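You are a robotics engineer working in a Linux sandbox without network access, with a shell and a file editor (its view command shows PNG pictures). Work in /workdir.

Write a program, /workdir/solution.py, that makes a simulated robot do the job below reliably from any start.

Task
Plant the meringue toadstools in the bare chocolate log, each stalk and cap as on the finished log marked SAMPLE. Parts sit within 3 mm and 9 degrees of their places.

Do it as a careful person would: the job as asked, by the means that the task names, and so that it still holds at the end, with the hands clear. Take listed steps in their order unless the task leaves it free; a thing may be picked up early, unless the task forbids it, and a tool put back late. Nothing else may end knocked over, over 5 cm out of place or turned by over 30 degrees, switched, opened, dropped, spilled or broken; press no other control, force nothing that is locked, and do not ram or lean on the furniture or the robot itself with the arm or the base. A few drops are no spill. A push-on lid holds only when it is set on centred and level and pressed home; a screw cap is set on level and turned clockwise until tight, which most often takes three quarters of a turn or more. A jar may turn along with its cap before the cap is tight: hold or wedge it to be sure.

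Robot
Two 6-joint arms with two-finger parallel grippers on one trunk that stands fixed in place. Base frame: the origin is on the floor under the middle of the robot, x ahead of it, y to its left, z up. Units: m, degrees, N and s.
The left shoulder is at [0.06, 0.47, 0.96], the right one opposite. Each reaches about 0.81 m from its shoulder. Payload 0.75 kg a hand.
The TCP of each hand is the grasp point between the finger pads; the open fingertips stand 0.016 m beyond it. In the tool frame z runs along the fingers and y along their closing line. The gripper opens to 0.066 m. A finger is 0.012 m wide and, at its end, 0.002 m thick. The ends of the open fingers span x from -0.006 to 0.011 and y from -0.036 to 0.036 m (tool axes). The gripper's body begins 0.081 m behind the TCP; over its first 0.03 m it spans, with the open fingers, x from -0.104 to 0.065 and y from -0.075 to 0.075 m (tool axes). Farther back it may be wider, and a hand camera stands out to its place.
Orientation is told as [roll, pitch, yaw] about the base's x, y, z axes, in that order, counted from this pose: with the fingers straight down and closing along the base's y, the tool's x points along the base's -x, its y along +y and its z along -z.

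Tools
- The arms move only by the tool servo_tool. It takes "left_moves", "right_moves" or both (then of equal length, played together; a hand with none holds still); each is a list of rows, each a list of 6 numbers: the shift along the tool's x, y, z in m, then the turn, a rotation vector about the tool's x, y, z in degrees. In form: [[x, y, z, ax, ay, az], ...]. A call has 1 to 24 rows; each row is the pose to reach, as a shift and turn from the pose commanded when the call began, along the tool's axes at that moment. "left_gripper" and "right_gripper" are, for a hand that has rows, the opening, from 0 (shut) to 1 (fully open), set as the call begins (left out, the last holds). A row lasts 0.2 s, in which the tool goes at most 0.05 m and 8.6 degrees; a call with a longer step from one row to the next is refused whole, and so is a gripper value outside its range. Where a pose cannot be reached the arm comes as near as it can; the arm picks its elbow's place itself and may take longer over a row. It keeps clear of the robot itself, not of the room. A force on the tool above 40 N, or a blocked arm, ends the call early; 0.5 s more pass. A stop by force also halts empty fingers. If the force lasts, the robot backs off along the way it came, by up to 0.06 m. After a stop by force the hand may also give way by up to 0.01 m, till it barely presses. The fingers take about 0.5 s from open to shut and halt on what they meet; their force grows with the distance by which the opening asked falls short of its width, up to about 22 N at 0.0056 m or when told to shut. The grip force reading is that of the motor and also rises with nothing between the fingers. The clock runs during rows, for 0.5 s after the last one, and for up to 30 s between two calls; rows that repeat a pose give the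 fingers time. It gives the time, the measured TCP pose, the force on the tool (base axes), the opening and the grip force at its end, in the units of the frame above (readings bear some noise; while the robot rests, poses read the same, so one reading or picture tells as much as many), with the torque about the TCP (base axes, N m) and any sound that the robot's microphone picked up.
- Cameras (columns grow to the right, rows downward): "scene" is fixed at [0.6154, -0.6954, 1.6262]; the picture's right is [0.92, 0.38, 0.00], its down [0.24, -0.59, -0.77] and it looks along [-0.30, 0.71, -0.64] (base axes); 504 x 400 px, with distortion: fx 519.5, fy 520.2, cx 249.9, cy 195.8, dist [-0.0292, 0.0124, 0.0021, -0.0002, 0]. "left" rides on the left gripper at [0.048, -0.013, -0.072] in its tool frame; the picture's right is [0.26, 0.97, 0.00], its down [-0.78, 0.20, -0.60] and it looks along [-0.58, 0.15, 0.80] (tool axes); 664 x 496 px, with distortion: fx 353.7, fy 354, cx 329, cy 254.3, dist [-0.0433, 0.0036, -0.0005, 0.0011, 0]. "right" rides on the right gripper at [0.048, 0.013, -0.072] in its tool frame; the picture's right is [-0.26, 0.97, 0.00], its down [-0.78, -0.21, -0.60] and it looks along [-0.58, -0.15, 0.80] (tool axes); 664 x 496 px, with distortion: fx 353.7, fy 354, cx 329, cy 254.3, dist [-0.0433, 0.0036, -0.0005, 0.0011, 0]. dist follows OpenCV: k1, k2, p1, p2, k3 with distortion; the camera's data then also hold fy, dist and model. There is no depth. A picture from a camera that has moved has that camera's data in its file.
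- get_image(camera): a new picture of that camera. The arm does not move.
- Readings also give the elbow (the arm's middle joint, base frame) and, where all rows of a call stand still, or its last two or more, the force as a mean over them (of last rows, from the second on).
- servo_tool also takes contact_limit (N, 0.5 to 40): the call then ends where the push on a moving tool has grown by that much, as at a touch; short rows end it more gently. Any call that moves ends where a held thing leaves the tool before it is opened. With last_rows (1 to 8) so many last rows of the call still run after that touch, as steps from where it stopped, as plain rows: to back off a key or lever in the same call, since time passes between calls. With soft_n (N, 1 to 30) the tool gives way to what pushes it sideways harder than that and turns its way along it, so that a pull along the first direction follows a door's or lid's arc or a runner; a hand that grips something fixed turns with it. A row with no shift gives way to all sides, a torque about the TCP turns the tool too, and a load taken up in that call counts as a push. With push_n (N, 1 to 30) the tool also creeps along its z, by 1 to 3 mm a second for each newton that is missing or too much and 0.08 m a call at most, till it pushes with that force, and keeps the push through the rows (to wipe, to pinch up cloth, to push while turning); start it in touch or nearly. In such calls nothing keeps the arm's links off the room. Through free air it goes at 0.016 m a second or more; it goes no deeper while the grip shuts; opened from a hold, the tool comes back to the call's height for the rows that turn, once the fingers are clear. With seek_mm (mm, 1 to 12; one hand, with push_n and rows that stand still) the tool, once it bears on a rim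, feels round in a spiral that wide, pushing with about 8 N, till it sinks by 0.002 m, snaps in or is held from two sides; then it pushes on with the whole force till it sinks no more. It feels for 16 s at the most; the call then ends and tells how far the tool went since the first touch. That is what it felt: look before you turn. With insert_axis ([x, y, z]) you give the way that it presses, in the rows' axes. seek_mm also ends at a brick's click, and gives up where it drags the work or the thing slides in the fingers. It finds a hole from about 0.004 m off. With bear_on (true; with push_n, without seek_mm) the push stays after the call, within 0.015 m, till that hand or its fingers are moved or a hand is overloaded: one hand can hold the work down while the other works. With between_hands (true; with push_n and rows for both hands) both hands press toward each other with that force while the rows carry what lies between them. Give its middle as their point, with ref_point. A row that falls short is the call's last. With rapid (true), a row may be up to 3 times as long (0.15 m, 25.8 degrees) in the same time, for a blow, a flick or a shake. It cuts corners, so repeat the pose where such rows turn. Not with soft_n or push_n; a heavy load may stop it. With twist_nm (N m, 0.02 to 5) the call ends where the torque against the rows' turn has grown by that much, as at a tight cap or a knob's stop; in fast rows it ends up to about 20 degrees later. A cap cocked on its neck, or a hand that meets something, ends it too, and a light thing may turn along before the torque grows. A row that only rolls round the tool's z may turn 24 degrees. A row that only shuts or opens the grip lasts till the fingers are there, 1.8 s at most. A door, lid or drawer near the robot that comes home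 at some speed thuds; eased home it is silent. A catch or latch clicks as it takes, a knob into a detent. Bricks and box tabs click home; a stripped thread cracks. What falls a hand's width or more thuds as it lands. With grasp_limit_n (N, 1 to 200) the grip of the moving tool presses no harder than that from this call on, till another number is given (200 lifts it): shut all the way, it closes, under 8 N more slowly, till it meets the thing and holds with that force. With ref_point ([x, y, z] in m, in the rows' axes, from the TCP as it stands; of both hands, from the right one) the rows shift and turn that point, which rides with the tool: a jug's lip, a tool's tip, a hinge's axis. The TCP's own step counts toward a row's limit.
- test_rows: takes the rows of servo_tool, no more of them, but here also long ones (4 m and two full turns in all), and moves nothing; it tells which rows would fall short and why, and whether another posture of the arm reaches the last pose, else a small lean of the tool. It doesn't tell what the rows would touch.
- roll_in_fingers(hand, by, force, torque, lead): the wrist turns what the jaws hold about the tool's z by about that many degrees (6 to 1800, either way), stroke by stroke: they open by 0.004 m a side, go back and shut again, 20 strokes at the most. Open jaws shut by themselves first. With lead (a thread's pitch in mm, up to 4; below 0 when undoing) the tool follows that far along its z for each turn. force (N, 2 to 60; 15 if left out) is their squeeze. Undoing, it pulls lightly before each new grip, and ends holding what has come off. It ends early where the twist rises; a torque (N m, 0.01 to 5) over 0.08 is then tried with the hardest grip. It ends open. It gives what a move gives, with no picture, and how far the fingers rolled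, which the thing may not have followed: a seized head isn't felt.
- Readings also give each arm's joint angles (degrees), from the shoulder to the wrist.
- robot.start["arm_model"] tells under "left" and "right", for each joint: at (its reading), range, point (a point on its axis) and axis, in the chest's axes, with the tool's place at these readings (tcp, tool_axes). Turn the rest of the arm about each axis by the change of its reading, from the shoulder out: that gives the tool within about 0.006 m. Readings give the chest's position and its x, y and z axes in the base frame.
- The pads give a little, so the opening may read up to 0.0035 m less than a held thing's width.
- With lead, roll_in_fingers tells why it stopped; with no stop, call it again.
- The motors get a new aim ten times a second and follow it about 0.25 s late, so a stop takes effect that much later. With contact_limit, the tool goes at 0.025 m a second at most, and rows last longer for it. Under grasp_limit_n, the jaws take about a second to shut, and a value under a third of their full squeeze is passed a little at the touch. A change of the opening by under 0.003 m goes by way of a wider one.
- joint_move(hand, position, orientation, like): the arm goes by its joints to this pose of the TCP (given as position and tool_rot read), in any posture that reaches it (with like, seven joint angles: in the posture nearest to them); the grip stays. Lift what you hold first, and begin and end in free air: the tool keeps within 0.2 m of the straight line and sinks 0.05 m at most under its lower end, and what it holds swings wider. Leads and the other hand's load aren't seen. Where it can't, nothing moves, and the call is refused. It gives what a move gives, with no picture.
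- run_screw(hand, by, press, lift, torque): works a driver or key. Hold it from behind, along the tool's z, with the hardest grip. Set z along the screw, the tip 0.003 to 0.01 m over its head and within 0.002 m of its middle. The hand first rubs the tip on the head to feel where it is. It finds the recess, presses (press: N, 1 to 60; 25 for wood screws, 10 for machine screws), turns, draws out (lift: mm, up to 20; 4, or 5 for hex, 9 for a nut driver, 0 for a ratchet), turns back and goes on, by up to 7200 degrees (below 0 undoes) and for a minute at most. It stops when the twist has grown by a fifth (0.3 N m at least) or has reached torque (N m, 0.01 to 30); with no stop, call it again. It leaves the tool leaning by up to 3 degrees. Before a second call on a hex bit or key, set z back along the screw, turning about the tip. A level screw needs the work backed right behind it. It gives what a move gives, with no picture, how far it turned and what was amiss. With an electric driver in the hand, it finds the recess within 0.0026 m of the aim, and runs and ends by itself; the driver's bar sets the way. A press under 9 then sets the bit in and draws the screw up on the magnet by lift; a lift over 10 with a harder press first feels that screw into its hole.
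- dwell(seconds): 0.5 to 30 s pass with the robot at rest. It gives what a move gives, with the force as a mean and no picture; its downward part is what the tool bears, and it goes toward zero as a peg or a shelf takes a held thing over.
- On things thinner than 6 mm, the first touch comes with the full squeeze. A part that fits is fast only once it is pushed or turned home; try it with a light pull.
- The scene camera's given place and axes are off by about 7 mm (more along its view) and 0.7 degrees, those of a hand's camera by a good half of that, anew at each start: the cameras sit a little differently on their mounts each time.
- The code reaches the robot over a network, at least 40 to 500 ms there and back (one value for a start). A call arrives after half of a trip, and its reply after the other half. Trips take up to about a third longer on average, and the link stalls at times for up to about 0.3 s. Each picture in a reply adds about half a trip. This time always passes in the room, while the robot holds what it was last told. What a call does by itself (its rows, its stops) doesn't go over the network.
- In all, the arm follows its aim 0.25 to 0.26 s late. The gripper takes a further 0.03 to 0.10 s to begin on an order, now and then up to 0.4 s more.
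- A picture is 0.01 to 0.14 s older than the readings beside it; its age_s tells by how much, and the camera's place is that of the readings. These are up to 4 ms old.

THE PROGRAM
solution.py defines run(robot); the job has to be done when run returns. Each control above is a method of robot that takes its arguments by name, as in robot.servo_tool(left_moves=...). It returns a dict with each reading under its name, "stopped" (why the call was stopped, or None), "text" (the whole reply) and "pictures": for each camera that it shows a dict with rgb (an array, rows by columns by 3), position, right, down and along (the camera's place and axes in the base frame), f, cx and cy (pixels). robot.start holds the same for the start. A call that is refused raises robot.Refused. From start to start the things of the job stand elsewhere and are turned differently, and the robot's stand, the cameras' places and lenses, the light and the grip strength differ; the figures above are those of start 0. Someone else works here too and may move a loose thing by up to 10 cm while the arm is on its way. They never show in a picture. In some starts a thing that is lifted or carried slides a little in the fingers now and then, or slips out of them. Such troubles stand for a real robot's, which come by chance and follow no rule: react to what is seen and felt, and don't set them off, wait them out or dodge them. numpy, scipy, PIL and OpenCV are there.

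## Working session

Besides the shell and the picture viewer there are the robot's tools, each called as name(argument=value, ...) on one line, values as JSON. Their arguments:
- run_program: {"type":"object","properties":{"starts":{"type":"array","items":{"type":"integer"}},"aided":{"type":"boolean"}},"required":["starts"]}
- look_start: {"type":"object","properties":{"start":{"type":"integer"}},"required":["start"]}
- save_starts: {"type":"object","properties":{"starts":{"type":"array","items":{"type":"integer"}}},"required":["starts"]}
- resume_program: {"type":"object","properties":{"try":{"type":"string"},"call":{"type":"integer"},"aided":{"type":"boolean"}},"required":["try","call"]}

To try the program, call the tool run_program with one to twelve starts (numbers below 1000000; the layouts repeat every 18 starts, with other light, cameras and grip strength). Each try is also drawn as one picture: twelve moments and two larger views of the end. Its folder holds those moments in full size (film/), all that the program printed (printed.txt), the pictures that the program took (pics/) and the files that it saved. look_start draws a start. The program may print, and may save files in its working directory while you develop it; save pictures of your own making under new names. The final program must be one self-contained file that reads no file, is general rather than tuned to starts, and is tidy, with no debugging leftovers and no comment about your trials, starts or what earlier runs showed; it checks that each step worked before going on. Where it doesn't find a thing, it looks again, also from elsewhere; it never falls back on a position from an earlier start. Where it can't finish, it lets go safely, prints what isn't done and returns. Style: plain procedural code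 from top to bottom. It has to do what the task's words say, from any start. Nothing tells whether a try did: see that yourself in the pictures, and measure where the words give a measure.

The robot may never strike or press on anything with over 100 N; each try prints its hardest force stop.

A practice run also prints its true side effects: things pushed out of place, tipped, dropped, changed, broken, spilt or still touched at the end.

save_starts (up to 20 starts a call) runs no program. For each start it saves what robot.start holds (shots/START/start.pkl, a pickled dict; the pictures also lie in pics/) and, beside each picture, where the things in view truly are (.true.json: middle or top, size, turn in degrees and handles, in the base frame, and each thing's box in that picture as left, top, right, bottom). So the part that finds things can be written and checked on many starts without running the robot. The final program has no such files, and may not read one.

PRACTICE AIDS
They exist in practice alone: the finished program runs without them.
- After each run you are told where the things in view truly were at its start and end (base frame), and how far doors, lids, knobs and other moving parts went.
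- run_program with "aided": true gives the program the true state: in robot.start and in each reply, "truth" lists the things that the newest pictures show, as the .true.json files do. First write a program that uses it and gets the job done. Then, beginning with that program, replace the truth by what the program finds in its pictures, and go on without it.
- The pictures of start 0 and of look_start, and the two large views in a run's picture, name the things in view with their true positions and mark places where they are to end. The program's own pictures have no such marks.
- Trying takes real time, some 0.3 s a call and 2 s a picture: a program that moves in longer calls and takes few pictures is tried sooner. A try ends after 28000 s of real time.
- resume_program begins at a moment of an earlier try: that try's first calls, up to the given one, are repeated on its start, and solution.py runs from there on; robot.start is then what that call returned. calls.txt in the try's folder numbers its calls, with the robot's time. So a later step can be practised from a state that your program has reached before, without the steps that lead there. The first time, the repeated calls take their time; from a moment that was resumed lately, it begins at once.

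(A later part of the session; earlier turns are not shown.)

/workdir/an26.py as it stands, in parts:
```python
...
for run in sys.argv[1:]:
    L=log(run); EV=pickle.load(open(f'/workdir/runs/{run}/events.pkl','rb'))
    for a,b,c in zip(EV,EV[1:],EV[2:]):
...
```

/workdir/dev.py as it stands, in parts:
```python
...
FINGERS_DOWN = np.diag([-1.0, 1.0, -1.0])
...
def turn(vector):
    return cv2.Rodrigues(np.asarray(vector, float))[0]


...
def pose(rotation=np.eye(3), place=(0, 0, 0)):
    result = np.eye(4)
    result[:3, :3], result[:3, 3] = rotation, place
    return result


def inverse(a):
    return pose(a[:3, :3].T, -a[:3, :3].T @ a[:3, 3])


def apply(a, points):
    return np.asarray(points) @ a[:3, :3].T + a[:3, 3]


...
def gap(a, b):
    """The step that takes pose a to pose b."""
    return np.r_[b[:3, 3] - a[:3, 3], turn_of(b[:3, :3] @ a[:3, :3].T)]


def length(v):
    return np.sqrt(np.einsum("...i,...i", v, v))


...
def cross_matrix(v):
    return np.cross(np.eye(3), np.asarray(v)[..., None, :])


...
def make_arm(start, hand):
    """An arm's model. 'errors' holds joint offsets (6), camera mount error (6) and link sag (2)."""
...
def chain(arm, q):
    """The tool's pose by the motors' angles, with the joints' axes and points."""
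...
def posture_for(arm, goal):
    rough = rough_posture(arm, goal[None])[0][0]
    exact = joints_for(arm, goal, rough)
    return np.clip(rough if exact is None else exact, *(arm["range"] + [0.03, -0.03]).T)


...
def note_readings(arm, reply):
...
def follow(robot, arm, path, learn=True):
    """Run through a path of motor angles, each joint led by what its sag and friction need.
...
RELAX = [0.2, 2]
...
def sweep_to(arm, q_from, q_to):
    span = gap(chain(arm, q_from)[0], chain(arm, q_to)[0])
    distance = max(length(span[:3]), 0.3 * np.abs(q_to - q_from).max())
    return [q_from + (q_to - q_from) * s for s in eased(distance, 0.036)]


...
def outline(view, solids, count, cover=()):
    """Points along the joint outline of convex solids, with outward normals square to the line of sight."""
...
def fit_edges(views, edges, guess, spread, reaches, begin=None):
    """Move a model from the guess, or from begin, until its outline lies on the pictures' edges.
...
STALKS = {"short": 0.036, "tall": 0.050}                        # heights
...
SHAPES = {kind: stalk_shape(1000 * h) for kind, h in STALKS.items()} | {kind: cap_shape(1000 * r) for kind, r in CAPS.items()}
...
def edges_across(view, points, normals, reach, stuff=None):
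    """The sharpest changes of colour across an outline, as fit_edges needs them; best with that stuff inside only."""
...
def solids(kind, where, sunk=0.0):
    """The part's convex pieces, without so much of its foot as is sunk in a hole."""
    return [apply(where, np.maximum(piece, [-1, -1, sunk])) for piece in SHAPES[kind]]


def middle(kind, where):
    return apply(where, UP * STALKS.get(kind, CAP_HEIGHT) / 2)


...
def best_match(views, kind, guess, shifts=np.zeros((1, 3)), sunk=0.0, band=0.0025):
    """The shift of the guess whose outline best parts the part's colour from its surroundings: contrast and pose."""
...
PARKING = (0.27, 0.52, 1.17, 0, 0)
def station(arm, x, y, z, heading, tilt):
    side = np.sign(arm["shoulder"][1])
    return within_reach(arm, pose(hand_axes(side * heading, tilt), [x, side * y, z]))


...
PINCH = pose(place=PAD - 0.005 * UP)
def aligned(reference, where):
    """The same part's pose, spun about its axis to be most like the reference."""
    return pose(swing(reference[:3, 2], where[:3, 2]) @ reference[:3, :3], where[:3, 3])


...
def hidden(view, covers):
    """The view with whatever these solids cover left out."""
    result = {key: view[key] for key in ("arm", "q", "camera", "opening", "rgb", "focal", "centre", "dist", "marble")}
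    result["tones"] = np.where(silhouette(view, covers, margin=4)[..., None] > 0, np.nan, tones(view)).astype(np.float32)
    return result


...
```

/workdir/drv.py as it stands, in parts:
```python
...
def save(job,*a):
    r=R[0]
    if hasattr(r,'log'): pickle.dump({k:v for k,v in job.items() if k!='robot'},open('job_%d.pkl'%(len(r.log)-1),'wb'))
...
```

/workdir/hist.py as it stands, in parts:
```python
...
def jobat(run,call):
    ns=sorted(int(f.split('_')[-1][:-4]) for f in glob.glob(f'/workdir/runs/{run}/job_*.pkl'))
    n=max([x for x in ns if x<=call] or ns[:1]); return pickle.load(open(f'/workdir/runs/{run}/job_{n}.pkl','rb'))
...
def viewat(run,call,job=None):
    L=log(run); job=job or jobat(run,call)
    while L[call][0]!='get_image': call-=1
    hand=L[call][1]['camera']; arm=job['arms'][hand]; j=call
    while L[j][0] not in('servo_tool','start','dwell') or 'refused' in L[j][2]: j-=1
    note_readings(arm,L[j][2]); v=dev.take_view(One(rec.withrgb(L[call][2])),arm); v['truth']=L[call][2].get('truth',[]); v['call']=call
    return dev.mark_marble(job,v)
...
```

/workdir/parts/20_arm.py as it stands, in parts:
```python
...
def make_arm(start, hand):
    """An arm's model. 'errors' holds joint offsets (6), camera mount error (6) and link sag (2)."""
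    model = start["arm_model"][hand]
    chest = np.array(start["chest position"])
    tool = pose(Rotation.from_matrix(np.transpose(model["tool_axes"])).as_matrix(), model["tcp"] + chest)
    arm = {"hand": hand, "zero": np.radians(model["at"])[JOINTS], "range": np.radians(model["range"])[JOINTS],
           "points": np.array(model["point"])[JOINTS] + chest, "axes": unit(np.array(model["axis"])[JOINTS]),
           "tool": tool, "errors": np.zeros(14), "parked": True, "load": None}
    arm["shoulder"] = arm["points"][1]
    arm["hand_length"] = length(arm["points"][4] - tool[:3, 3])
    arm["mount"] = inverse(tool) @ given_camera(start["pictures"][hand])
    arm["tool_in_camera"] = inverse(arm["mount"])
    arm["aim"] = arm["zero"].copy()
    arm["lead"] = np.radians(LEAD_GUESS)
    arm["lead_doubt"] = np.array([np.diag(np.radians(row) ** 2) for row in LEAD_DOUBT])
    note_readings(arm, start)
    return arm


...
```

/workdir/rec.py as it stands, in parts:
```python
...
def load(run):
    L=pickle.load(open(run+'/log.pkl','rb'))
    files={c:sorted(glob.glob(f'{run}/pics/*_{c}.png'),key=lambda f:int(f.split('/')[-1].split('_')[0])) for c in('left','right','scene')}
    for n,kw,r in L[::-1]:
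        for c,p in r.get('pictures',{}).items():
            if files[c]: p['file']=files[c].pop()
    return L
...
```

run_program(starts=[10,4], aided=true)

```text
start 10: the program ran to its end; ended at 207 s after 89 calls; force stops 0; side effects: none; picture: runs/015_start10/film.png
truly, at the start (base frame, m): bare chocolate log middle [0.534, -0.074, 0.918], turned -90.0 degrees; tall toadstool stalk middle [0.292, -0.339, 0.925], turned 129.0 degrees; red toadstool cap middle [0.294, 0.174, 0.909], turned -18.0 degrees; short toadstool stalk middle [0.398, 0.015, 0.926], turned 43.0 degrees; yellow toadstool cap middle [0.389, -0.08, 0.917], turned -21.0 degrees; tall toadstool stalk middle [0.311, -0.002, 0.933], turned 149.0 degrees; brown toadstool cap middle [0.373, 0.152, 0.909], turned 110.0 degrees; short toadstool stalk middle [0.484, -0.338, 0.918], turned 78.0 degrees; red toadstool cap middle [0.356, -0.263, 0.917], turned 164.0 degrees; tall toadstool stalk middle [0.243, 0.025, 0.908], turned 82.0 degrees; yellow toadstool cap middle [0.386, -0.177, 0.917], turned -43.0 degrees; marble meringue board middle [0.331, -0.123, 0.904], turned -93.0 degrees; finished toadstool log middle [0.5, 0.24, 0.941], turned -90.0 degrees
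truly, at the end (base frame, m): bare chocolate log middle [0.534, -0.074, 0.918], turned -90.0 degrees; tall toadstool stalk middle [0.292, -0.339, 0.925], turned 129.0 degrees; red toadstool cap middle [0.294, 0.174, 0.909], turned -18.0 degrees; short toadstool stalk middle [0.398, 0.015, 0.926], turned 43.0 degrees; yellow toadstool cap middle [0.389, -0.08, 0.917], turned -21.0 degrees; tall toadstool stalk middle [0.311, -0.002, 0.933], turned 149.0 degrees; brown toadstool cap middle [0.373, 0.152, 0.909], turned 110.0 degrees; short toadstool stalk middle [0.484, -0.338, 0.918], turned 78.0 degrees; red toadstool cap middle [0.356, -0.263, 0.917], turned 164.0 degrees; tall toadstool stalk middle [0.243, 0.025, 0.908], turned 82.0 degrees; yellow toadstool cap middle [0.386, -0.177, 0.917], turned -43.0 degrees; marble meringue board middle [0.331, -0.123, 0.904], turned -93.0 degrees; unpainted meringue mushroom cap middle [0.747, -0.216, 0.91], turned -92.0 degrees; unpainted meringue drop middle [0.773, -0.186, 0.909], turned -81.0 degrees; unpainted meringue drop middle [0.767, -0.265, 0.91], turned -80.0 degrees; unpainted meringue mushroom cap middle [0.751, -0.33, 0.91], turned -84.0 degrees
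miss [ 0.03 -0.18 -0.07 -0.07  0.05  0.02] [-0.33 -0.17  2.1 ]  creep [-0.02  0.02 -0.08  0.11  0.08 -0.06] mm [-0.1  0.2  0.3]
RELAX [0, 2]
line miss [ 0.    0.4  -0.26  0.09  0.04 -0.08] [ 1.41  0.9  -1.1 ]  creep [ 0.03 -0.04  0.08 -0.   -0.04  0.03] mm [-0.2  0.1 -0.2]
settle True 2
settle miss [ 0.04  0.02 -0.02 -0.18  0.07 -0.06] [ 0.01 -0.4   0.  ]  creep [ 0.01 -0.07  0.16  0.01 -0.09 -0.08] mm [-0.3  0.  -0.4]
sink miss [ 0.01 -0.05  0.01 -0.02  0.12  0.07] [-0.54 -0.2   0.21]  creep [ 0.01 -0.01 -0.03 -0.    0.04  0.  ] mm [-0.1 -0.   0.2]
sink miss [-0.   -0.11  0.09  0.04 -0.15 -0.06] [-0.06  0.13  0.27]  creep [ 0.03 -0.03  0.06 -0.   -0.02  0.03] mm [-0.2  0.1 -0.1]
line miss [-0.11  0.16 -0.31  0.19 -0.04 -0.16] [1.31 0.21 0.7 ]  creep [ 0.02  0.01 -0.2  -0.03  0.29  0.04] mm [-0.4 -0.1  0.8]
settle True 2
settle miss [-0.07  0.18 -0.24  0.18  0.18 -0.04] [ 0.41  0.21 -0.3 ]  creep [-0.03 -0.02 -0.05  0.12  0.08 -0.07] mm [-0.2  0.   0.4]
sink miss [-0.03 -0.35  0.11 -0.1  -0.06 -0.11] [-0.46 -0.95  2.63]  creep [ 0.05  0.03 -0.13 -0.14  0.08  0.1 ] mm [0.1 0.1 0.4]
sink miss [ 0.06  0.33 -0.02 -0.03 -0.    0.01] [ 0.42  0.81 -2.91]  creep [-0.02 -0.05 -0.03  0.02 -0.02 -0.02] mm [ 0.1 -0.1  0.7]
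RELAX [0, 4]
line miss [-0.   -0.2   0.02 -0.07 -0.22  0.08] [ 0.21 -0.2   1.3 ]  creep [ 0.03 -0.04  0.12 -0.   -0.08  0.03] mm [-0.2  0.1 -0.4]
settle True 0
settle miss [ 0.03 -0.25  0.15 -0.07 -0.3   0.12] [ 0.01 -0.1   0.9 ]  creep [ 0.03 -0.01  0.01  0.01 -0.01 -0.07] mm [-0.1  0.2  0. ]
sink miss [-0.08  0.38 -0.03  0.03  0.03 -0.09] [ 1.04 -0.01 -2.29]  creep [-0.    0.   -0.02  0.    0.02 -0.  ] mm [-0.   0.   0.1]
sink miss [ 0.03  0.07  0.01 -0.02  0.2   0.08] [-0.55 -0.06 -0.6 ]  creep [ 0.01 -0.02  0.02 -0.   -0.    0.01] mm [-0.1  0.   0. ]
line miss [ 0.11 -0.01 -0.31 -0.24 -0.01  0.2 ] [0.51 0.51 2.2 ]  creep [ 0.02  0.03 -0.06 -0.02  0.13  0.02] mm [-0.2  0.  -0.1]
settle True 6
settle miss [ 0.03  0.25 -0.29 -0.17  0.42 -0.08] [ 0.11 -0.19 -1.1 ]  creep [-0.   -0.06  0.07  0.12 -0.09 -0.05] mm [-0.2  0.3  0.3]
sink miss [ 0.02 -0.3   0.08 -0.19  0.01  0.05] [-0.54 -0.85  2.23]  creep [-0.   -0.03  0.01  0.18 -0.05  0.02] mm [-0.2  0.5  0.4]
sink miss [-0.06  0.16 -0.04 -0.05 -0.02 -0.08] [ 0.83 -0.38 -1.22]  creep [ 0.   -0.02  0.03  0.16  0.01  0.03] mm [-0.4  0.4  0. ]
[[ 0.11  0.1  -0.16  0.04]
 [-0.75  1.14 -4.69  1.37]
 [ 0.12  0.13  0.65 -0.33]
 [-0.4   0.23  0.11  0.01]
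 [-0.31  0.2  -1.41 -0.05]
 [ 0.15  0.23 -0.1   0.03]]

start 4: the program ran to its end; ended at 234 s after 90 calls; force stops 0; side effects: none; picture: runs/015_start4/film.png
truly, at the start (base frame, m): bare chocolate log middle [0.558, -0.094, 0.918], turned -61.0 degrees; tall toadstool stalk middle [0.347, 0.211, 0.925], turned 113.0 degrees; red toadstool cap middle [0.354, -0.02, 0.917], turned -180.0 degrees; short toadstool stalk middle [0.432, -0.02, 0.909], turned -94.0 degrees; yellow toadstool cap middle [0.374, -0.211, 0.917], turned 103.0 degrees; tall toadstool stalk middle [0.302, 0.228, 0.925], turned 83.0 degrees; brown toadstool cap middle [0.346, -0.147, 0.917], turned -9.0 degrees; short toadstool stalk middle [0.431, 0.039, 0.909], turned 90.0 degrees; red toadstool cap middle [0.396, 0.135, 0.917], turned 107.0 degrees; tall toadstool stalk middle [0.35, -0.31, 0.925], turned -70.0 degrees; yellow toadstool cap middle [0.264, -0.124, 0.913], turned -81.0 degrees; marble meringue board middle [0.342, -0.044, 0.904], turned -90.0 degrees; finished toadstool log middle [0.5, 0.29, 0.941], turned -90.0 degrees
truly, at the end (base frame, m): bare chocolate log middle [0.558, -0.094, 0.918], turned -61.0 degrees; tall toadstool stalk middle [0.347, 0.211, 0.925], turned 113.0 degrees; red toadstool cap middle [0.354, -0.02, 0.917], turned -180.0 degrees; short toadstool stalk middle [0.432, -0.02, 0.909], turned -94.0 degrees; yellow toadstool cap middle [0.374, -0.211, 0.917], turned 103.0 degrees; tall toadstool stalk middle [0.302, 0.228, 0.925], turned 83.0 degrees; brown toadstool cap middle [0.346, -0.147, 0.917], turned -9.0 degrees; short toadstool stalk middle [0.431, 0.039, 0.909], turned 90.0 degrees; red toadstool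 cap middle [0.396, 0.135, 0.917], turned 107.0 degrees; tall toadstool stalk middle [0.35, -0.31, 0.925], turned -70.0 degrees; yellow toadstool cap middle [0.264, -0.124, 0.913], turned -81.0 degrees; marble meringue board middle [0.342, -0.044, 0.904], turned -90.0 degrees; unpainted meringue mushroom cap middle [0.747, -0.166, 0.91], turned -92.0 degrees; unpainted meringue mushroom cap middle [0.751, -0.28, 0.91], turned -84.0 degrees; unpainted meringue drop middle [0.767, -0.215, 0.91], turned -80.0 degrees; unpainted meringue drop middle [0.773, -0.136, 0.909], turned -81.0 degrees
0.  -0.2]
sink miss [ 0.07 -0.06 -0.13 -0.41  0.35  0.1 ] [-0.46 -0.98  0.78]  creep [-0.01 -0.02 -0.04  0.07 -0.04 -0.12] mm [0.1 0.2 0.5]
RELAX [0, 2]
line miss [-0.16  0.01  0.01  0.05 -0.14  0.04] [ 0.71 -0.6   0.  ]  creep [0.01 0.02 0.02 0.03 0.05 0.01] mm [-0.2  0.1 -0.3]
settle True 5
settle miss [-0.01  0.03 -0.07 -0.04  0.16 -0.11] [-0.19 -0.3   0.1 ]  creep [ 0.    0.   -0.02 -0.    0.02 -0.  ] mm [0.  0.  0.1]
sink miss [ 0.01  0.31  0.   -0.02 -0.02 -0.01] [ 0.85  0.3  -1.99]  creep [ 0.04 -0.05  0.01 -0.04 -0.05  0.03] mm [0.  0.1 0.3]
sink miss [ 0.05 -0.05 -0.01 -0.02  0.02 -0.02] [-0.24  0.14  0.39]  creep [-0.   -0.01  0.04  0.   -0.04  0.  ] mm [ 0.   0.  -0.2]
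line miss [ 0.08 -0.31  0.37  0.03 -0.16  0.14] [-1.39  0.11  0.6 ]  creep [-0.01 -0.06  0.11 -0.05 -0.05  0.1 ] mm [-0.1 -0.3 -0.1]
settle True 5
settle miss [ 0.11 -0.23  0.39 -0.36 -0.39  0.22] [-0.19 -0.29  0.1 ]  creep [ 0.01  0.02 -0.06 -0.01  0.05  0.01] mm [0.  0.1 0.2]
sink miss [ 0.01  0.08 -0.06  0.07 -0.    0.02] [ 0.14  0.44 -0.28]  creep [-0.03 -0.08  0.02 -0.03 -0.04 -0.1 ] mm [ 0.1 -0.4  0.7]
sink miss [ 0.    0.09 -0.15 -0.08  0.06 -0.  ] [0.45 0.02 0.09]  creep [ 0.02 -0.02 -0.   -0.01  0.03  0.03] mm [-0.2  0.1  0.2]
RELAX [0, 4]
line miss [ 0.03 -0.01 -0.04 -0.15 -0.    0.12] [ 0.21 -0.29  0.3 ]  creep [-0.08  0.    0.01  0.34  0.07 -0.47] mm [-0.5  0.5 -0.2]
settle True 0
settle miss [-0.06 -0.01 -0.02  0.19  0.07 -0.35] [-0.29  0.21  0.1 ]  creep [-0.03 -0.01 -0.01  0.01  0.02 -0.03] mm [ 0.  -0.2  0.1]
sink miss [ 0.15 -0.1   0.04 -0.13 -0.14  0.1 ] [-0.05  0.5   0.51]  creep [-0.   -0.05  0.09  0.   -0.05 -0.  ] mm [-0.2 -0.1 -0.2]
sink miss [-0.03 -0.21 -0.05  0.03  0.09 -0.  ] [-0.67 -0.38  1.58]  creep [ 0.   -0.05  0.11  0.01 -0.07 -0.09] mm [-0.2 -0.  -0.3]
line miss [ 0.03  0.24 -0.28 -0.19  0.13 -0.34] [ 0.91  0.11 -0.5 ]  creep [ 0.   -0.03  0.21  0.   -0.19 -0.01] mm [ 0.   0.  -0.9]
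settle True 3
settle miss [ 0.02 -0.25  0.37 -0.07 -0.52  0.22] [0.11 0.01 0.7 ]  creep [ 0.05 -0.04 -0.02 -0.2   0.14  0.03] mm [-0.3 -0.4  0.2]
sink miss [-0.03 -0.18 -0.   -0.06 -0.02 -0.04] [-0.07 -0.57  1.72]  creep [ 0.02 -0.03  0.06 -0.01 -0.03  0.02] mm [-0.2  0.1 -0.1]
sink miss [ 0.    0.   -0.02 -0.07  0.01 -0.01] [ 0.13 -0.19  0.08]  creep [ 0.02 -0.02 -0.   -0.01  0.03  0.03] mm [-0.2  0.1  0.2]
[[ 0.29  0.09 -0.15  0.02]
 [-0.61  1.18 -4.12  1.73]
 [-0.04  0.2   0.31 -0.21]
 [-0.52  0.18  0.05 -0.02]
 [-0.15  0.18 -1.14  0.02]
 [ 0.02  0.1  -0.1   0.  ]]
```

```bash
cd /workdir; for s in 10 4; do cut -c1-170 runs/015_start$s/printed.txt | head -36; done
```

```text
RELAX [1, 1]
line miss [ 0.05  0.17 -0.23 -0.08 -0.23 -0.15] [1.71 0.7  0.4 ]  creep [-0.02 -0.05  0.08  0.   -0.03 -0.02] mm [-0.2 -0.2 -0.1]
settle True 1
settle miss [ 0.03 -0.2   0.17 -0.06 -0.16 -0.07] [-0.39 -0.2   0.4 ]  creep [-0.02 -0.1   0.15  0.   -0.05 -0.02] mm [-0.4 -0.3 -0.2]
sink miss [-0.03 -0.38 -0.05  0.    0.4   0.3 ] [-2.05 -1.    2.5 ]  creep [-0.02  0.03  0.05  0.04  0.01 -0.01] mm [-0.1 -0.  -0.5]
sink miss [ 0.06 -0.08  0.12 -0.09  0.06  0.11] [-0.69 -0.18 -0.16]  creep [-0.01  0.06 -0.02  0.04  0.05 -0.  ] mm [-0.   0.1 -0.3]
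line miss [ 0.08  0.01  0.45 -0.14 -0.47  0.1 ] [ 0.21  0.41 -2.4 ]  creep [ 0.04 -0.06  0.07 -0.02 -0.01  0.04] mm [-0.4  0.1  0.1]
settle True 8
settle miss [ 0.17  0.12 -0.33 -0.6   0.36  0.64] [ 0.11 -0.29  0.5 ]  creep [-0.    0.05 -0.05  0.    0.   -0.  ] mm [ 0.2  0.1 -0.1]
sink miss [-0.06 -0.25  0.13  0.1  -0.38 -0.13] [ 0.34 -0.07  2.03]  creep [ 0.02  0.02  0.17 -0.01 -0.19  0.01] mm [ 0.1  0.2 -1. ]
sink miss [-0.02  0.02 -0.03 -0.02  0.22  0.05] [-0.36 -0.48 -0.3 ]  creep [-0.01  0.01  0.02  0.   -0.03 -0.01] mm [ 0.1  0.  -0.2]
RELAX [0.3, 2]
line miss [-0.07 -0.11  0.1   0.2  -0.39 -0.17] [0.61 0.5  0.3 ]  creep [ 0.02 -0.05  0.06 -0.   -0.    0.02] mm [-0.3 -0.  -0. ]
settle True 0
settle miss [-0.05 -0.17  0.16  0.2  -0.39 -0.15] [0.31 0.5  0.3 ]  creep [ 0.09 -0.   -0.02 -0.11  0.06  0.08] mm [-0.2  0.1  0.1]
sink miss [-0.08  0.17  0.09  0.12  0.08 -0.1 ] [-0.05 -0.11 -1.68]  creep [ 0.02  0.01 -0.01 -0.    0.    0.02] mm [-0.   0.1 -0. ]
sink miss [-0.02  0.12  0.04  0.02 -0.11 -0.07] [ 0.55  0.14 -0.91]  creep [ 0.   -0.    0.02 -0.   -0.02  0.  ] mm [ 0.   0.  -0.1]
line miss [ 0.06 -0.05 -0.06 -0.03  0.11  0.07] [-0.49  0.21  0.7 ]  creep [ 0.   -0.02 -0.01  0.05  0.04 -0.1 ] mm [-0.2  0.1  0.2]
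settle True 2
settle miss [ 0.11 -0.13  0.28 -0.2  -0.37  0.08] [-0.09  0.41 -0.1 ]  creep [ 0.    0.03 -0.07 -0.    0.03  0.01] mm [0.1 0.1 0.1]
sink miss [-0.02  0.01  0.11  0.03 -0.11 -0.09] [ 0.14 -0.06 -0.67]  creep [ 0.03  0.01 -0.03 -0.02  0.02  0.03] mm [-0.1  0.2  0.1]
sink miss [ 0.03 -0.18 -0.07 -0.07  0.05  0.02] [-0.33 -0.17  2.1 ]  creep [-0.02  0.02 -0.08  0.11  0.08 -0.06] mm [-0.1  0.2  0.3]
RELAX [0, 2]
line miss [ 0.    0.4  -0.26  0.09  0.04 -0.08] [ 1.41  0.9  -1.1 ]  creep [ 0.03 -0.04  0.08 -0.   -0.04  0.03] mm [-0.2  0.1 -0.2]
settle True 2
settle miss [ 0.04  0.02 -0.02 -0.18  0.07 -0.06] [ 0.01 -0.4   0.  ]  creep [ 0.01 -0.07  0.16  0.01 -0.09 -0.08] mm [-0.3  0.  -0.4]
sink miss [ 0.01 -0.05  0.01 -0.02  0.12  0.07] [-0.54 -0.2   0.21]  creep [ 0.01 -0.01 -0.03 -0.    0.04  0.  ] mm [-0.1 -0.   0.2]
sink miss [-0.   -0.11  0.09  0.04 -0.15 -0.06] [-0.06  0.13  0.27]  creep [ 0.03 -0.03  0.06 -0.   -0.02  0.03] mm [-0.2  0.1 -0.1]
line miss [-0.11  0.16 -0.31  0.19 -0.04 -0.16] [1.31 0.21 0.7 ]  creep [ 0.02  0.01 -0.2  -0.03  0.29  0.04] mm [-0.4 -0.1  0.8]
settle True 2
settle miss [-0.07  0.18 -0.24  0.18  0.18 -0.04] [ 0.41  0.21 -0.3 ]  creep [-0.03 -0.02 -0.05  0.12  0.08 -0.07] mm [-0.2  0.   0.4]
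sink miss [-0.03 -0.35  0.11 -0.1  -0.06 -0.11] [-0.46 -0.95  2.63]  creep [ 0.05  0.03 -0.13 -0.14  0.08  0.1 ] mm [0.1 0.1 0.4]
sink miss [ 0.06  0.33 -0.02 -0.03 -0.    0.01] [ 0.42  0.81 -2.91]  creep [-0.02 -0.05 -0.03  0.02 -0.02 -0.02] mm [ 0.1 -0.1  0.7]
RELAX [0, 4]
line miss [-0.   -0.2   0.02 -0.07 -0.22  0.08] [ 0.21 -0.2   1.3 ]  creep [ 0.03 -0.04  0.12 -0.   -0.08  0.03] mm [-0.2  0.1 -0.4]
settle True 0
RELAX [1, 1]
line miss [-0.07  0.11 -0.04 -0.03  0.05 -0.16] [ 0.41 -0.4  -0.5 ]  creep [ 0.   -0.07  0.11 -0.   -0.05  0.01] mm [-0.3 -0.1 -0.2]
settle True 0
settle miss [-0.06  0.05  0.07 -0.03  0.   -0.15] [ 0.11 -0.5  -0.7 ]  creep [ 0.01 -0.04  0.04 -0.   -0.    0.01] mm [-0.2  0.   0. ]
sink miss [-0.03 -0.07  0.05 -0.05 -0.2   0.23] [ 0.46 -0.19  0.31]  creep [ 0.02  0.05  0.03 -0.06  0.05  0.03] mm [-0.1 -0.1 -0.5]
sink miss [ 0.   -0.14  0.08  0.03 -0.11  0.05] [-0.25  0.04  0.48]  creep [-0.06  0.    0.12  0.04 -0.04 -0.05] mm [-0.1 -0.3 -0.7]
line miss [ 0.09  0.12  0.21  0.14 -0.01  0.18] [-0.79  1.01 -2.5 ]  creep [-0.   -0.08  0.09  0.   -0.02 -0.  ] mm [-0.3 -0.2  0.1]
settle True 1
settle miss [ 0.08 -0.05  0.25 -0.42 -0.24 -0.21] [ 0.31 -0.49 -0.9 ]  creep [-0.01 -0.08 -0.08  0.03 -0.03 -0.01] mm [ 0.1 -0.   1.4]
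sink miss [-0.   -0.43 -0.07  0.13 -0.09  0.01] [-0.66  0.04  4.63]  creep [ 0.03  0.05 -0.05 -0.12 -0.01  0.07] mm [ 0.3  0.  -0.1]
sink miss [ 0.01  0.07 -0.01  0.1  -0.24  0.01] [ 0.6   0.8  -0.11]  creep [-0.02  0.06 -0.11  0.01  0.05 -0.02] mm [ 0.3 -0.   0.1]
RELAX [0.3, 2]
line miss [-0.18 -0.36  0.47  0.11 -0.47 -0.17] [-0.29 -0.89 -0.2 ]  creep [ 0.01 -0.04  0.04 -0.   -0.    0.01] mm [-0.2  0.  -0. ]
settle True 2
settle miss [-0.04  0.08  0.06  0.08  0.04 -0.03] [-0.09  0.01 -0.9 ]  creep [ 0.01 -0.04  0.06 -0.   -0.02  0.01] mm [-0.2 -0.  -0.1]
sink miss [-0.04 -0.05 -0.08  0.07  0.07 -0.09] [-0.13 -0.09  0.71]  creep [ 0.04 -0.06  0.07 -0.04 -0.11  0.04] mm [ 0.   0.1 -0. ]
sink miss [-0.   -0.16 -0.02 -0.01  0.14 -0.07] [-0.76 -0.37  1.08]  creep [ 0.02 -0.02  0.06 -0.   -0.04  0.02] mm [-0.1  0.1 -0.2]
line miss [ 0.07 -0.14  0.48  0.01 -0.24 -0.05] [-0.99  0.21 -1.6 ]  creep [-0.02 -0.02 -0.01  0.01  0.03 -0.02] mm [-0.  -0.2  0.2]
settle True 6
settle miss [-0.01 -0.02 -0.27 -0.11  0.27 -0.13] [ 0.01 -0.49  1.5 ]  creep [ 0.05 -0.02 -0.03 -0.14  0.04  0.1 ] mm [-0.1 -0.   0.3]
sink miss [-0.03 -0.12  0.22  0.25 -0.06 -0.  ] [-0.79  0.13 -0.18]  creep [-0.04  0.02  0.04  0.03 -0.16 -0.05] mm [ 0.5  0.  -0.2]
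sink miss [ 0.07 -0.06 -0.13 -0.41  0.35  0.1 ] [-0.46 -0.98  0.78]  creep [-0.01 -0.02 -0.04  0.07 -0.04 -0.12] mm [0.1 0.2 0.5]
RELAX [0, 2]
line miss [-0.16  0.01  0.01  0.05 -0.14  0.04] [ 0.71 -0.6   0.  ]  creep [0.01 0.02 0.02 0.03 0.05 0.01] mm [-0.2  0.1 -0.3]
settle True 5
settle miss [-0.01  0.03 -0.07 -0.04  0.16 -0.11] [-0.19 -0.3   0.1 ]  creep [ 0.    0.   -0.02 -0.    0.02 -0.  ] mm [0.  0.  0.1]
sink miss [ 0.01  0.31  0.   -0.02 -0.02 -0.01] [ 0.85  0.3  -1.99]  creep [ 0.04 -0.05  0.01 -0.04 -0.05  0.03] mm [0.  0.1 0.3]
sink miss [ 0.05 -0.05 -0.01 -0.02  0.02 -0.02] [-0.24  0.14  0.39]  creep [-0.   -0.01  0.04  0.   -0.04  0.  ] mm [ 0.   0.  -0.2]
line miss [ 0.08 -0.31  0.37  0.03 -0.16  0.14] [-1.39  0.11  0.6 ]  creep [-0.01 -0.06  0.11 -0.05 -0.05  0.1 ] mm [-0.1 -0.3 -0.1]
settle True 5
settle miss [ 0.11 -0.23  0.39 -0.36 -0.39  0.22] [-0.19 -0.29  0.1 ]  creep [ 0.01  0.02 -0.06 -0.01  0.05  0.01] mm [0.  0.1 0.2]
sink miss [ 0.01  0.08 -0.06  0.07 -0.    0.02] [ 0.14  0.44 -0.28]  creep [-0.03 -0.08  0.02 -0.03 -0.04 -0.1 ] mm [ 0.1 -0.4  0.7]
sink miss [ 0.    0.09 -0.15 -0.08  0.06 -0.  ] [0.45 0.02 0.09]  creep [ 0.02 -0.02 -0.   -0.01  0.03  0.03] mm [-0.2  0.1  0.2]
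RELAX [0, 4]
line miss [ 0.03 -0.01 -0.04 -0.15 -0.    0.12] [ 0.21 -0.29  0.3 ]  creep [-0.08  0.    0.01  0.34  0.07 -0.47] mm [-0.5  0.5 -0.2]
settle True 0
```

```bash
cd /workdir; cat > an27.py <<'E'
"""change of the in-hand pose between the last look and the lodged look"""
from hist import *
import sys,time
def wide(view,kind,prior,always=True):
    own = dict(view, camera=inverse(view["arm"]["tool_in_camera"]))
    lever = np.eye(6); lever[:3, 3:] = -cross_matrix(prior[:3, 3] - PINCH[:3, 3])
    def edges(_, where, reach): return edges_across(own, *outline(own, solids(kind, where), 80), reach)
    def fit(begin, slide, pivot):
        spread = lever @ np.diag(np.r_[slide, 0.0006, slide, 0.03, pivot, 0.03] ** 2) @ lever.T
        where, share = fit_edges([own], edges, prior, spread, (14, 8, 4, 3), begin)
        return share + best_match([own], kind, where)[0] / 2, aligned(prior, where)
    n=fit(prior,0.001,0.04)
    moves = [pose(turn([0, a, 0]), [x, 0, z]) for x in (-0.005, 0, 0.005) for z in (-0.005, 0, 0.005) for a in (-0.3, 0, 0.3)]
    w=max((fit(PINCH @ m @ inverse(PINCH) @ prior,0.0025,0.2) for m in moves),key=lambda o:o[0])
    return n,w
S=np.r_[[1000]*3,[57.3]*3]
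for run in sys.argv[1:]:
    EV=pickle.load(open(f'/workdir/runs/{run}/events.pkl','rb')); last=None
    for e in EV:
        if e['tag']=='goal' and e['res'] is not None: goal=e
        if e['tag']=='in_hand' and e['who']!='lodged': last=e
        if e['tag']=='in_hand' and e['who']=='lodged':
            k=e['load']['kind']; prev=e['load']['pose']; job=jobat(run,e['call'])
            v0=viewat(run,last['call'],job); s0=wide(v0,k,prev)[0][0]
            v=viewat(run,e['call'],job); target=goal['res']; depth=goal['goal']['depth']
            buried=[apply(target, np.minimum(SHAPES[k][0], [1, 1, depth]))] if k in STALKS else []
            n,w=wide(hidden(v,buried),k,prev); tool=v['camera']@v['arm']['tool_in_camera']
            ch=lambda p:(gap(PINCH,p@inverse(prev)@PINCH)*S)[[0,2,4]]
            t=min((t for t in v['truth'] if t['name'].startswith(k+' toad')),key=lambda t:length(t['centre']-middle(k,tool@prev)))
            tz=t['centre'][2]-(0.922+STALKS[k]/2 if k in STALKS else 0.922+STALKS[goal['goal']['slot']['stalk']]-.008+.0093)
            print('%-11s %3d %-6s before %.2f narrow %.2f %s wide %.2f %s zmiss %.1f | true up %.1f tilt %s'%(run[4:],e['call'],k,s0,n[0],ch(n[1]),w[0],ch(w[1]),1000*((tool@prev)[2,3]-target[2,3]),1000*tz,t.get('tilt')),flush=True)
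E
(python an27.py 014_start10 014_start4 014_start0 > v/a.txt &  python an27.py 014_start8 014_start2 014_start5 > v/b.txt; wait); cat v/a.txt v/b.txt
```

```text
start10      66 short  before 1.31 narrow 1.21 [-0.1  0.1  0.3] wide 1.21 [-0.2  0.4  1.2] zmiss 0.4 | true up 4.0 tilt 1
start10      95 short  before 1.22 narrow 1.19 [-0.1  0.1 -0.2] wide 1.18 [-0.1  1.  -2.4] zmiss 1.1 | true up 4.0 tilt 5
start10     118 tall   before 1.29 narrow 1.16 [-0.1  0.2  0.3] wide 1.16 [-0.2  0.7  2.5] zmiss 0.1 | true up 4.0 tilt 1
start10     141 tall   before 1.17 narrow 0.71 [-0.2  0.  -0.2] wide 0.97 [  1.4   0.8 -14.1] zmiss 4.2 | true up 10.0 tilt 22
start10     166 tall   before 1.19 narrow 1.00 [-0.4 -0.1  0.2] wide 1.02 [-0.9  0.4  2. ] zmiss -0.1 | true up 2.0 tilt 2
start10     190 red    before 1.27 narrow 1.29 [-0.2  0.5 -0.8] wide 1.29 [-0.6  1.3 -0.9] zmiss -1.7 | true up -0.3 tilt 2
start10     210 yellow before 1.29 narrow 1.24 [ 0.1 -0.   0.5] wide 1.28 [ 0.2 -0.1  0.6] zmiss -0.2 | true up 1.7 tilt 2
start10     235 yellow before 1.24 narrow 1.20 [0.  0.  0.2] wide 1.26 [ 0.1 -0.   0.5] zmiss -0.6 | true up 1.7 tilt 4
start10     263 red    before 1.16 narrow 1.13 [-0.1  0.1 -0.1] wide 1.21 [-0.4  1.2 -0.1] zmiss 1.5 | true up 0.7 tilt 0
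start10     467 brown  before 1.24 narrow 1.23 [-0.   0.   0.1] wide 1.23 [-0.1  0.1 -0. ] zmiss -0.1 | true up 1.7 tilt 1
start4       92 short  before 1.10 narrow 0.82 [-1.  -0.3 -0.5] wide 0.99 [-3.3 -0.4 -2. ] zmiss 8.4 | true up 13.0 tilt 4
start4      102 short  before 1.05 narrow 0.90 [-0.2 -0.2 -0. ] wide 1.03 [-0.3 -0.1 -1.6] zmiss 8.0 | true up 13.0 tilt 1
start4      164 short  before 1.01 narrow 1.13 [-0.5  0.4 -0.4] wide 1.16 [-0.9  1.5 -8. ] zmiss 11.6 | true up 14.0 tilt 3
start4      181 short  before 1.07 narrow 0.92 [0.  0.2 0.1] wide 0.92 [-0.2  0.6  0.2] zmiss -1.0 | true up 1.0 tilt 7
start0       67 short  before 1.27 narrow 1.12 [-0.6 -0.4  0.6] wide 1.08 [-0.6  0.2  4.3] zmiss 0.3 | true up 3.0 tilt 3
start0       96 short  before 1.20 narrow 1.07 [-0.7 -0.1  0.3] wide 1.07 [-1.4  0.9  1.5] zmiss -2.5 | true up 1.0 tilt 3
start0      123 tall   before 1.30 narrow 1.18 [-0.2 -0.1  0.8] wide 1.16 [-0.1  0.4  2.7] zmiss -0.1 | true up 3.0 tilt 1
start0      194 tall   before 1.21 narrow 1.03 [-0.4 -0.1  0.1] wide 1.14 [-1.   0.8  7. ] zmiss 1.4 | true up 4.0 tilt 3
start0      253 tall   before 1.15 narrow 0.95 [0.2 0.5 0.2] wide 1.06 [1.1 1.1 5.1] zmiss 0.6 | true up 2.0 tilt 2
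start0      281 yellow before 1.31 narrow 1.31 [-0.   0.1 -1.5] wide 1.28 [-0.2  0.6 -2.7] zmiss -2.9 | true up -1.3 tilt 2
start0      304 red    before 1.33 narrow 1.29 [-0.1  0.1 -0. ] wide 1.31 [-0.1  0.2 -0. ] zmiss -2.1 | true up 0.7 tilt 3
start0      333 red    before 1.22 narrow 1.29 [-0.1  0.1 -0.6] wide 1.30 [-0.2  0.4 -0.9] zmiss 1.1 | true up 4.7 tilt 3
start0      360 yellow before 1.20 narrow 1.23 [0.1 0.2 1. ] wide 1.25 [0.1 0.3 1.5] zmiss -2.5 | true up -1.3 tilt 2
start0      388 brown  before 1.16 narrow 1.19 [ 0.  -0.2  0. ] wide 1.21 [ 0.1 -0.4  0. ] zmiss -0.4 | true up 1.7 tilt 2
start8       70 short  before 1.25 narrow 1.11 [-0.   0.1 -0. ] wide 1.11 [-0.1  0.2 -0.1] zmiss -1.8 | true up 1.0 tilt 1
start8      126 short  before 1.18 narrow 0.94 [-0.1 -0.   0.2] wide 0.94 [0.  0.1 3.2] zmiss 0.2 | true up 3.0 tilt 0
start2       63 short  before 1.24 narrow 1.07 [-0.1  0.   0.3] wide 1.07 [-0.2  0.4  0.9] zmiss 2.4 | true up 5.0 tilt 1
start2      236 short  before 1.25 narrow 1.16 [-0.4 -0.1 -0.1] wide 1.17 [-0.6  0.2 -1.2] zmiss 0.2 | true up 3.0 tilt 1
start2      308 tall   before 1.13 narrow 1.00 [-0.4 -0.  -0. ] wide 0.99 [ 0.1  0.2 -0.9] zmiss -2.2 | true up -0.0 tilt 1
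start2      525 tall   before 1.27 narrow 1.00 [-0.2  0.1  0.2] wide 1.05 [-0.2  0.7  0.1] zmiss -1.7 | true up -0.0 tilt 2
start2      624 tall   before 1.21 narrow 1.13 [-0.1  0.1 -0. ] wide 1.13 [-0.1  0.5 -0.1] zmiss -0.6 | true up 2.0 tilt 1
start2      652 yellow before 1.36 narrow 1.36 [-0.1  0.2  0.1] wide 1.35 [-0.3  0.6  0.1] zmiss 0.5 | true up 2.7 tilt 3
start2      673 red    before 1.16 narrow 1.16 [-0. -0. -0.] wide 1.24 [-0.   1.5  2.4] zmiss -1.4 | true up 1.7 tilt 3
start2      698 red    before 1.32 narrow 1.31 [-0.   0.1 -0.6] wide 1.31 [-0.1  0.3 -0.8] zmiss -0.9 | true up 2.7 tilt 3
start2      719 brown  before 1.17 narrow 1.22 [-0.  -0.1 -0.4] wide 1.25 [-0.  -0.3 -1.1] zmiss -1.7 | true up 1.7 tilt 2
start2      749 yellow before 1.18 narrow 1.25 [0.  0.  0.6] wide 1.26 [ 0.1 -0.1  0.8] zmiss -1.3 | true up -0.3 tilt 2
start5       68 short  before 1.29 narrow 1.17 [-0.5 -0.   0.4] wide 1.17 [-1.1  0.8  1.5] zmiss -2.0 | true up 1.0 tilt 0
start5      121 short  before 1.14 narrow 1.05 [-0.4  0.   0. ] wide 1.06 [-1.1  0.8  1.6] zmiss -0.5 | true up 2.0 tilt 6
start5      145 tall   before 1.26 narrow 1.11 [-0.2  0.1 -0. ] wide 1.16 [-0.5  0.6  0.2] zmiss 0.4 | true up 2.0 tilt 0
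start5      172 tall   before 1.25 narrow 1.17 [-0.2  0.1  0.1] wide 1.17 [-0.6  0.7  0.4] zmiss -0.3 | true up 3.0 tilt 2
start5      196 tall   before 1.23 narrow 1.13 [-0.3 -0.   0.6] wide 1.13 [-0.6  0.1  1.8] zmiss 1.5 | true up 4.0 tilt 2
start5      221 red    before 1.33 narrow 1.33 [-0.1  0.2 -0.4] wide 1.32 [-0.1  0.3 -0.5] zmiss 0.3 | true up 2.7 tilt 2
start5      250 yellow before 1.24 narrow 1.26 [ 0.2 -0.3  0.8] wide 1.27 [0.4 2.6 7.7] zmiss -1.0 | true up 1.7 tilt 1
start5      272 yellow before 1.30 narrow 1.31 [-0.2  0.5 -0.7] wide 1.31 [-0.3  0.8 -1. ] zmiss 0.9 | true up 2.7 tilt 2
start5      295 red    before 1.29 narrow 1.28 [-0.2  0.6 -1.1] wide 1.29 [-0.4  1.3 -1.5] zmiss 0.4 | true up 1.7 tilt 2
start5      320 brown  before 1.20 narrow 1.16 [-0.2  0.2  0. ] wide 1.18 [-0.3  0.6  0. ] zmiss 2.4 | true up 2.7 tilt 2
```

```bash
cd /workdir; python an24.py 013_start1 014_start0 014_start2 014_start4 014_start5 014_start8 014_start10 2>&1 | cut -c1-150; grep -h PLAN runs/014_*/debug.txt | grep -v cap | awk '{print}' | grep "lean [89][0-9]\|lean 10" | cut -c1-150
```

```text
013_start1    63 short  l tilt 27  part-goal err [ 0.6  0.2 -1.2]  goal-survey [1.4 0.2 0.4] lean 1.6/2
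013_start1    84 short  l tilt 39  part-goal err [-0.4  0.3 -0.5]  goal-survey [1.3 0.8 0.1] lean 0.4/0
013_start1   104 tall   l tilt 21  part-goal err [ 0.3 -0.7 -1.4]  goal-survey [1.2 0.  0.9] lean 0.1/1
013_start1   131 tall   r tilt 24  part-goal err [-1.4 -0.1 -0.8]  goal-survey [ 1.6  0.3 -0.2] lean 0.3/1
013_start1   158 tall   l tilt 35  part-goal err [-0.5 -0.  -0.9]  goal-survey [ 1.5  0.5 -0. ] lean 0.2/0
014_start0    60 short  l tilt 14  part-goal err [-1.5  0.2  0.8]  goal-survey [ 1.1 -0.2 -0.3] lean 0.7/0
014_start0    87 short  l tilt 41  part-goal err [ 0.5 -0.1 -0.6]  goal-survey [ 0.9  0.4 -0.7] lean 0.6/1
014_start0   112 tall   l tilt 15  part-goal err [ 1.3 -0.4 -1.2]  goal-survey [ 1.4  0.3 -0.2] lean 0.6/0
014_start0   190 tall   r tilt 42  part-goal err [-0.2 -0.5 -0.7]  goal-survey [0.8 0.6 0.2] lean 0.2/2
014_start0   243 tall   l tilt 54  part-goal err [ 0.6 -0.1 -1.7]  goal-survey [-0.5 -0.4  0.1] lean 1.5/1
014_start2    57 short  l tilt 21  part-goal err [ 0.6 -0.3 -0.8]  goal-survey [-1.  -0.4  0.5] lean 0.0/1
014_start2   225 short  l tilt 40  part-goal err [ 1.  -0.5 -1. ]  goal-survey [-0.2 -0.7  0.2] lean 0.3/1
014_start2   301 tall   r tilt 51  part-goal err [ 0.3 -0.1 -0.7]  goal-survey [-1.4 -0.5  1.3] lean 3.8/5
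014_start2   520 tall   l tilt 40  part-goal err [-0.3 -0.3 -0.7]  goal-survey [-0.  -0.8  0.7] lean 2.0/1
014_start2   620 tall   l tilt 26  part-goal err [ 0.5  0.3 -1.4]  goal-survey [-1.1 -0.1  0.1] lean 0.3/1
014_start4    83 short  l tilt 54  part-goal err [-1.7 -0.1  0.2]  goal-survey [ 1.5 -0.6 -0.2] lean 0.5/1
014_start4    97 short  l tilt 52  part-goal err [ 0.  -0.3 -0.5]  goal-survey [ 1.3 -0.7 -0.1] lean 1.3/2
014_start4   152 short  r tilt 60  part-goal err [-1.6  0.1 -0.7]  goal-survey [-0.  -0.1  0.6] lean 5.7/4
014_start4   169 short  r tilt 55  part-goal err [-0.6  0.3 -0.5]  goal-survey [-0.3  0.1  0.4] lean 6.0/2
014_start5    58 short  r tilt 26  part-goal err [ 0.3 -0.9 -0.8]  goal-survey [-0.2  0.5 -0.1] lean 0.4/1
014_start5   115 short  l tilt 50  part-goal err [-0.1 -0.1 -1. ]  goal-survey [-0.2  0.1  0.4] lean 0.2/3
014_start5   140 tall   r tilt 25  part-goal err [-0.9  0.2 -0.3]  goal-survey [-0.1  0.6 -0.4] lean 0.4/0
014_start5   166 tall   l tilt 30  part-goal err [ 0.6  0.3 -1.9]  goal-survey [-0.2  0.3  1.5] lean 1.0/1
014_start5   192 tall   r tilt 35  part-goal err [ 1.5 -0.7 -2.1]  goal-survey [-0.8  0.7 -0.2] lean 1.1/1
014_start8    58 short  l tilt 36  part-goal err [ 0.3  0.8 -1.1]  goal-survey [-0.7  0.1  0.7] lean 0.3/1
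014_start8   120 short  l tilt 40  part-goal err [ 0.2  0.8 -1. ]  goal-survey [-0.4 -0.3  0.5] lean 0.6/1
014_start10   56 short  r tilt 21  part-goal err [ 0.9  0.3 -1.9]  goal-survey [-0.6  0.2  0.4] lean 0.1/1
014_start10   85 short  r tilt 36  part-goal err [ 0.6  0.2 -1.3]  goal-survey [-1.2 -0.1  0.6] lean 0.3/1
014_start10  113 tall   r tilt 21  part-goal err [ 0.6  0.  -1.6]  goal-survey [-0.9 -0.1  1. ] lean 0.4/1
014_start10  136 tall   r tilt 32  part-goal err [ 2.2  0.1 -1.7]  goal-survey [-1.   0.5  0.2] lean 1.1/2
014_start10  162 tall   l tilt 54  part-goal err [-0.9  0.5 -0.3]  goal-survey [-0.8  0.1  0.2] lean 0.2/2
mean [ 0.1 -0.  -0.9] sd [0.9 0.4 0.6] max [2.2 0.9 2.1] goal-survey [0.1 0.  0.3] [1.  0.4 0.5]
mean [ 0.8  0.2 -0.4] sd [2.4 0.6 1.4] max [11.1  2.4  4.3] goal-survey [-0.6  0.2 -0.2] [0.8 0.5 0.2]
[198 t=488] PLAN tall at [433.1 -52.  907.2] lean 95 -> spot [282.3  -9.7 917.6] lean 92 by right cost 15.9 ease 0 tilt 25 open 32 (20s)
[226 t=567] PLAN tall at [298.9   7.1 915.3] lean 95 -> hole 2 by left cost 3.2 ease 0 tilt 40 open 32 (0s)
[145 t=336] PLAN tall at [241.1  24.5 907.4] lean 94 -> hole 4 by left cost 2.2 ease 0 tilt 39 open 32 (0s)
[287 t=723] PLAN tall at [ 400.9 -129.5  904.8] lean 94 -> hole 0 by right cost 2.4 ease 0 tilt 39 open 32 (1s)
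[529 t=1392] PLAN tall at [ 355.6 -128.3  904.8] lean 94 -> spot [420.  -64.  905.9] lean 0 by right cost 8.0 ease 0 tilt 44 open 32 (1s)
[44 t=114] PLAN short at [432.1  41.9 908.3] lean 91 -> spot [290.   80.  917.1] lean 92 by left cost 15.7 ease 0 tilt 14 open 32 (52s)
[64 t=194] PLAN short at [307.3  81.8 916.2] lean 92 -> hole 3 by left cost 2.1 ease 0 tilt 37 open 32 (0s)
[106 t=297] PLAN short at [434.  -16.5 908.6] lean 89 -> spot [ 410.  -268.   908.8] lean 92 by right cost 16.0 ease 0 tilt 15 open 32 (25s)
[134 t=394] PLAN short at [ 427.4 -268.8  908.2] lean 92 -> hole 1 by right cost 1.8 ease 0 tilt 37 open 32 (0s)
[72 t=172] PLAN short at [390.  155.  905.3] lean 101 -> spot [348.   78.  915.1] lean 92 by left cost 15.8 ease 0 tilt 9 open 32 (26s)
[101 t=254] PLAN short at [349.3  97.4 914. ] lean 93 -> hole 3 by left cost 2.2 ease 0 tilt 43 open 32 (0s)
[74 t=183] PLAN short at [ 305.8 -118.3  907. ] lean 90 -> spot [360.   32.  906.2] lean 0 by right cost 8.3 ease 0 tilt 40 open 32 (2s)
```

```bash
cd /workdir; cat > exp1.py <<'E'
import sys; sys.path.insert(0,'/workdir')
import dev, rec, pickle
from dev import *
np.set_printoptions(precision=2,suppress=True,linewidth=200)
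def main(robot):
    robot=rec.Rec(robot); arm=make_arm(robot.start,'right'); dev.RELAX[:]=[0.3,2]
    def tour(tag):
        out=[]
        for place in [(0.3,0.4,1.15,0,0),(0.42,0.3,1.13,0,20),(0.3,0.25,1.15,-30,0),(0.45,0.25,1.12,-20,30),PARKING]:
            q=posture_for(arm,station(arm,*place)); r=follow(robot,arm,sweep_to(arm,arm['q'],q),learn=tag=='learn'); out.append(np.degrees(arm['q']-q))
        print(tag,'mean',np.mean(out,0),'sd',np.std(out,0))
    tour('learn');tour('learn');tour('base')
    for k in range(2):
        robot.servo_tool(right_moves=[[0.02,0.02,0.01,3,-3,3]])
        tool=chain(arm,arm['aim'])[0]
        r=robot.joint_move(hand='right',position=tool[:3,3].tolist(),orientation=Rotation.from_matrix(tool[:3,:3]@FINGERS_DOWN).as_euler('xyz',degrees=True).tolist(),like=np.insert(np.degrees(arm['aim']),2,0).tolist())
        note_readings(arm,r); print('t',r['t'],'q-aim',np.degrees(arm['q']-arm['aim']),r['stopped'],[k for k in r if not k.startswith(('left_','right_'))])
        tour('after')
    robot.save()
E
```

```text
(no output)
```

run_program(starts=[10], aided=true)

```text
start 10: the program ran to its end; ended at 88 s after 29 calls; force stops 0; side effects: none; picture: runs/016_start10/film.png
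truly, at the start (base frame, m): bare chocolate log middle [0.534, -0.074, 0.918], turned -90.0 degrees; tall toadstool stalk middle [0.292, -0.339, 0.925], turned 129.0 degrees; red toadstool cap middle [0.294, 0.174, 0.909], turned -18.0 degrees; short toadstool stalk middle [0.398, 0.015, 0.926], turned 43.0 degrees; yellow toadstool cap middle [0.389, -0.08, 0.917], turned -21.0 degrees; tall toadstool stalk middle [0.311, -0.002, 0.933], turned 149.0 degrees; brown toadstool cap middle [0.373, 0.152, 0.909], turned 110.0 degrees; short toadstool stalk middle [0.484, -0.338, 0.918], turned 78.0 degrees; red toadstool cap middle [0.356, -0.263, 0.917], turned 164.0 degrees; tall toadstool stalk middle [0.243, 0.025, 0.908], turned 82.0 degrees; yellow toadstool cap middle [0.386, -0.177, 0.917], turned -43.0 degrees; marble meringue board middle [0.331, -0.123, 0.904], turned -93.0 degrees; finished toadstool log middle [0.5, 0.24, 0.941], turned -90.0 degrees
truly, at the end (base frame, m): bare chocolate log middle [0.534, -0.074, 0.918], turned -90.0 degrees; tall toadstool stalk middle [0.292, -0.339, 0.925], turned 129.0 degrees; red toadstool cap middle [0.294, 0.174, 0.909], turned -18.0 degrees; short toadstool stalk middle [0.398, 0.015, 0.926], turned 43.0 degrees; yellow toadstool cap middle [0.389, -0.08, 0.917], turned -21.0 degrees; tall toadstool stalk middle [0.311, -0.002, 0.933], turned 149.0 degrees; brown toadstool cap middle [0.373, 0.152, 0.909], turned 110.0 degrees; short toadstool stalk middle [0.484, -0.338, 0.918], turned 78.0 degrees; red toadstool cap middle [0.356, -0.263, 0.917], turned 164.0 degrees; tall toadstool stalk middle [0.243, 0.025, 0.908], turned 82.0 degrees; yellow toadstool cap middle [0.386, -0.177, 0.917], turned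 -43.0 degrees; marble meringue board middle [0.331, -0.123, 0.904], turned -93.0 degrees; finished toadstool log middle [0.5, 0.24, 0.941], turned -90.0 degrees; brown food colour cap middle [0.595, -0.663, 0.965], turned -90.0 degrees; brown food colour bottle middle [0.595, -0.663, 0.932], turned -90.0 degrees
learn mean [-0.34 -0.17  0.07  0.28 -0.01 -0.23] sd [0.55 0.18 0.14 0.33 0.2  0.4 ]
learn mean [ 0.07  0.1  -0.1  -0.03 -0.03  0.01] sd [0.64 0.12 0.18 0.51 0.18 0.54]
base mean [ 0.51 -0.18  0.08 -0.56  0.06  0.54] sd [0.47 0.15 0.35 0.31 0.24 0.56]
t 52.5 q-aim [ 0.31 -0.47  1.   -0.18 -0.43  0.06] None ['stopped', 'text', 't', 'chest position', 'chest axes', 'truth', 'pictures']
after mean [ 1.14  0.52  0.27 -0.94  0.06  0.96] sd [0.17 0.19 0.19 0.14 0.11 0.19]
t 71.2 q-aim [ 0.33 -0.24  0.85 -0.22 -0.31  0.16] None ['stopped', 'text', 't', 'chest position', 'chest axes', 'truth', 'pictures']
after mean [ 1.1   0.48  0.2  -0.94  0.17  0.96] sd [0.15 0.18 0.12 0.18 0.15 0.19]
```

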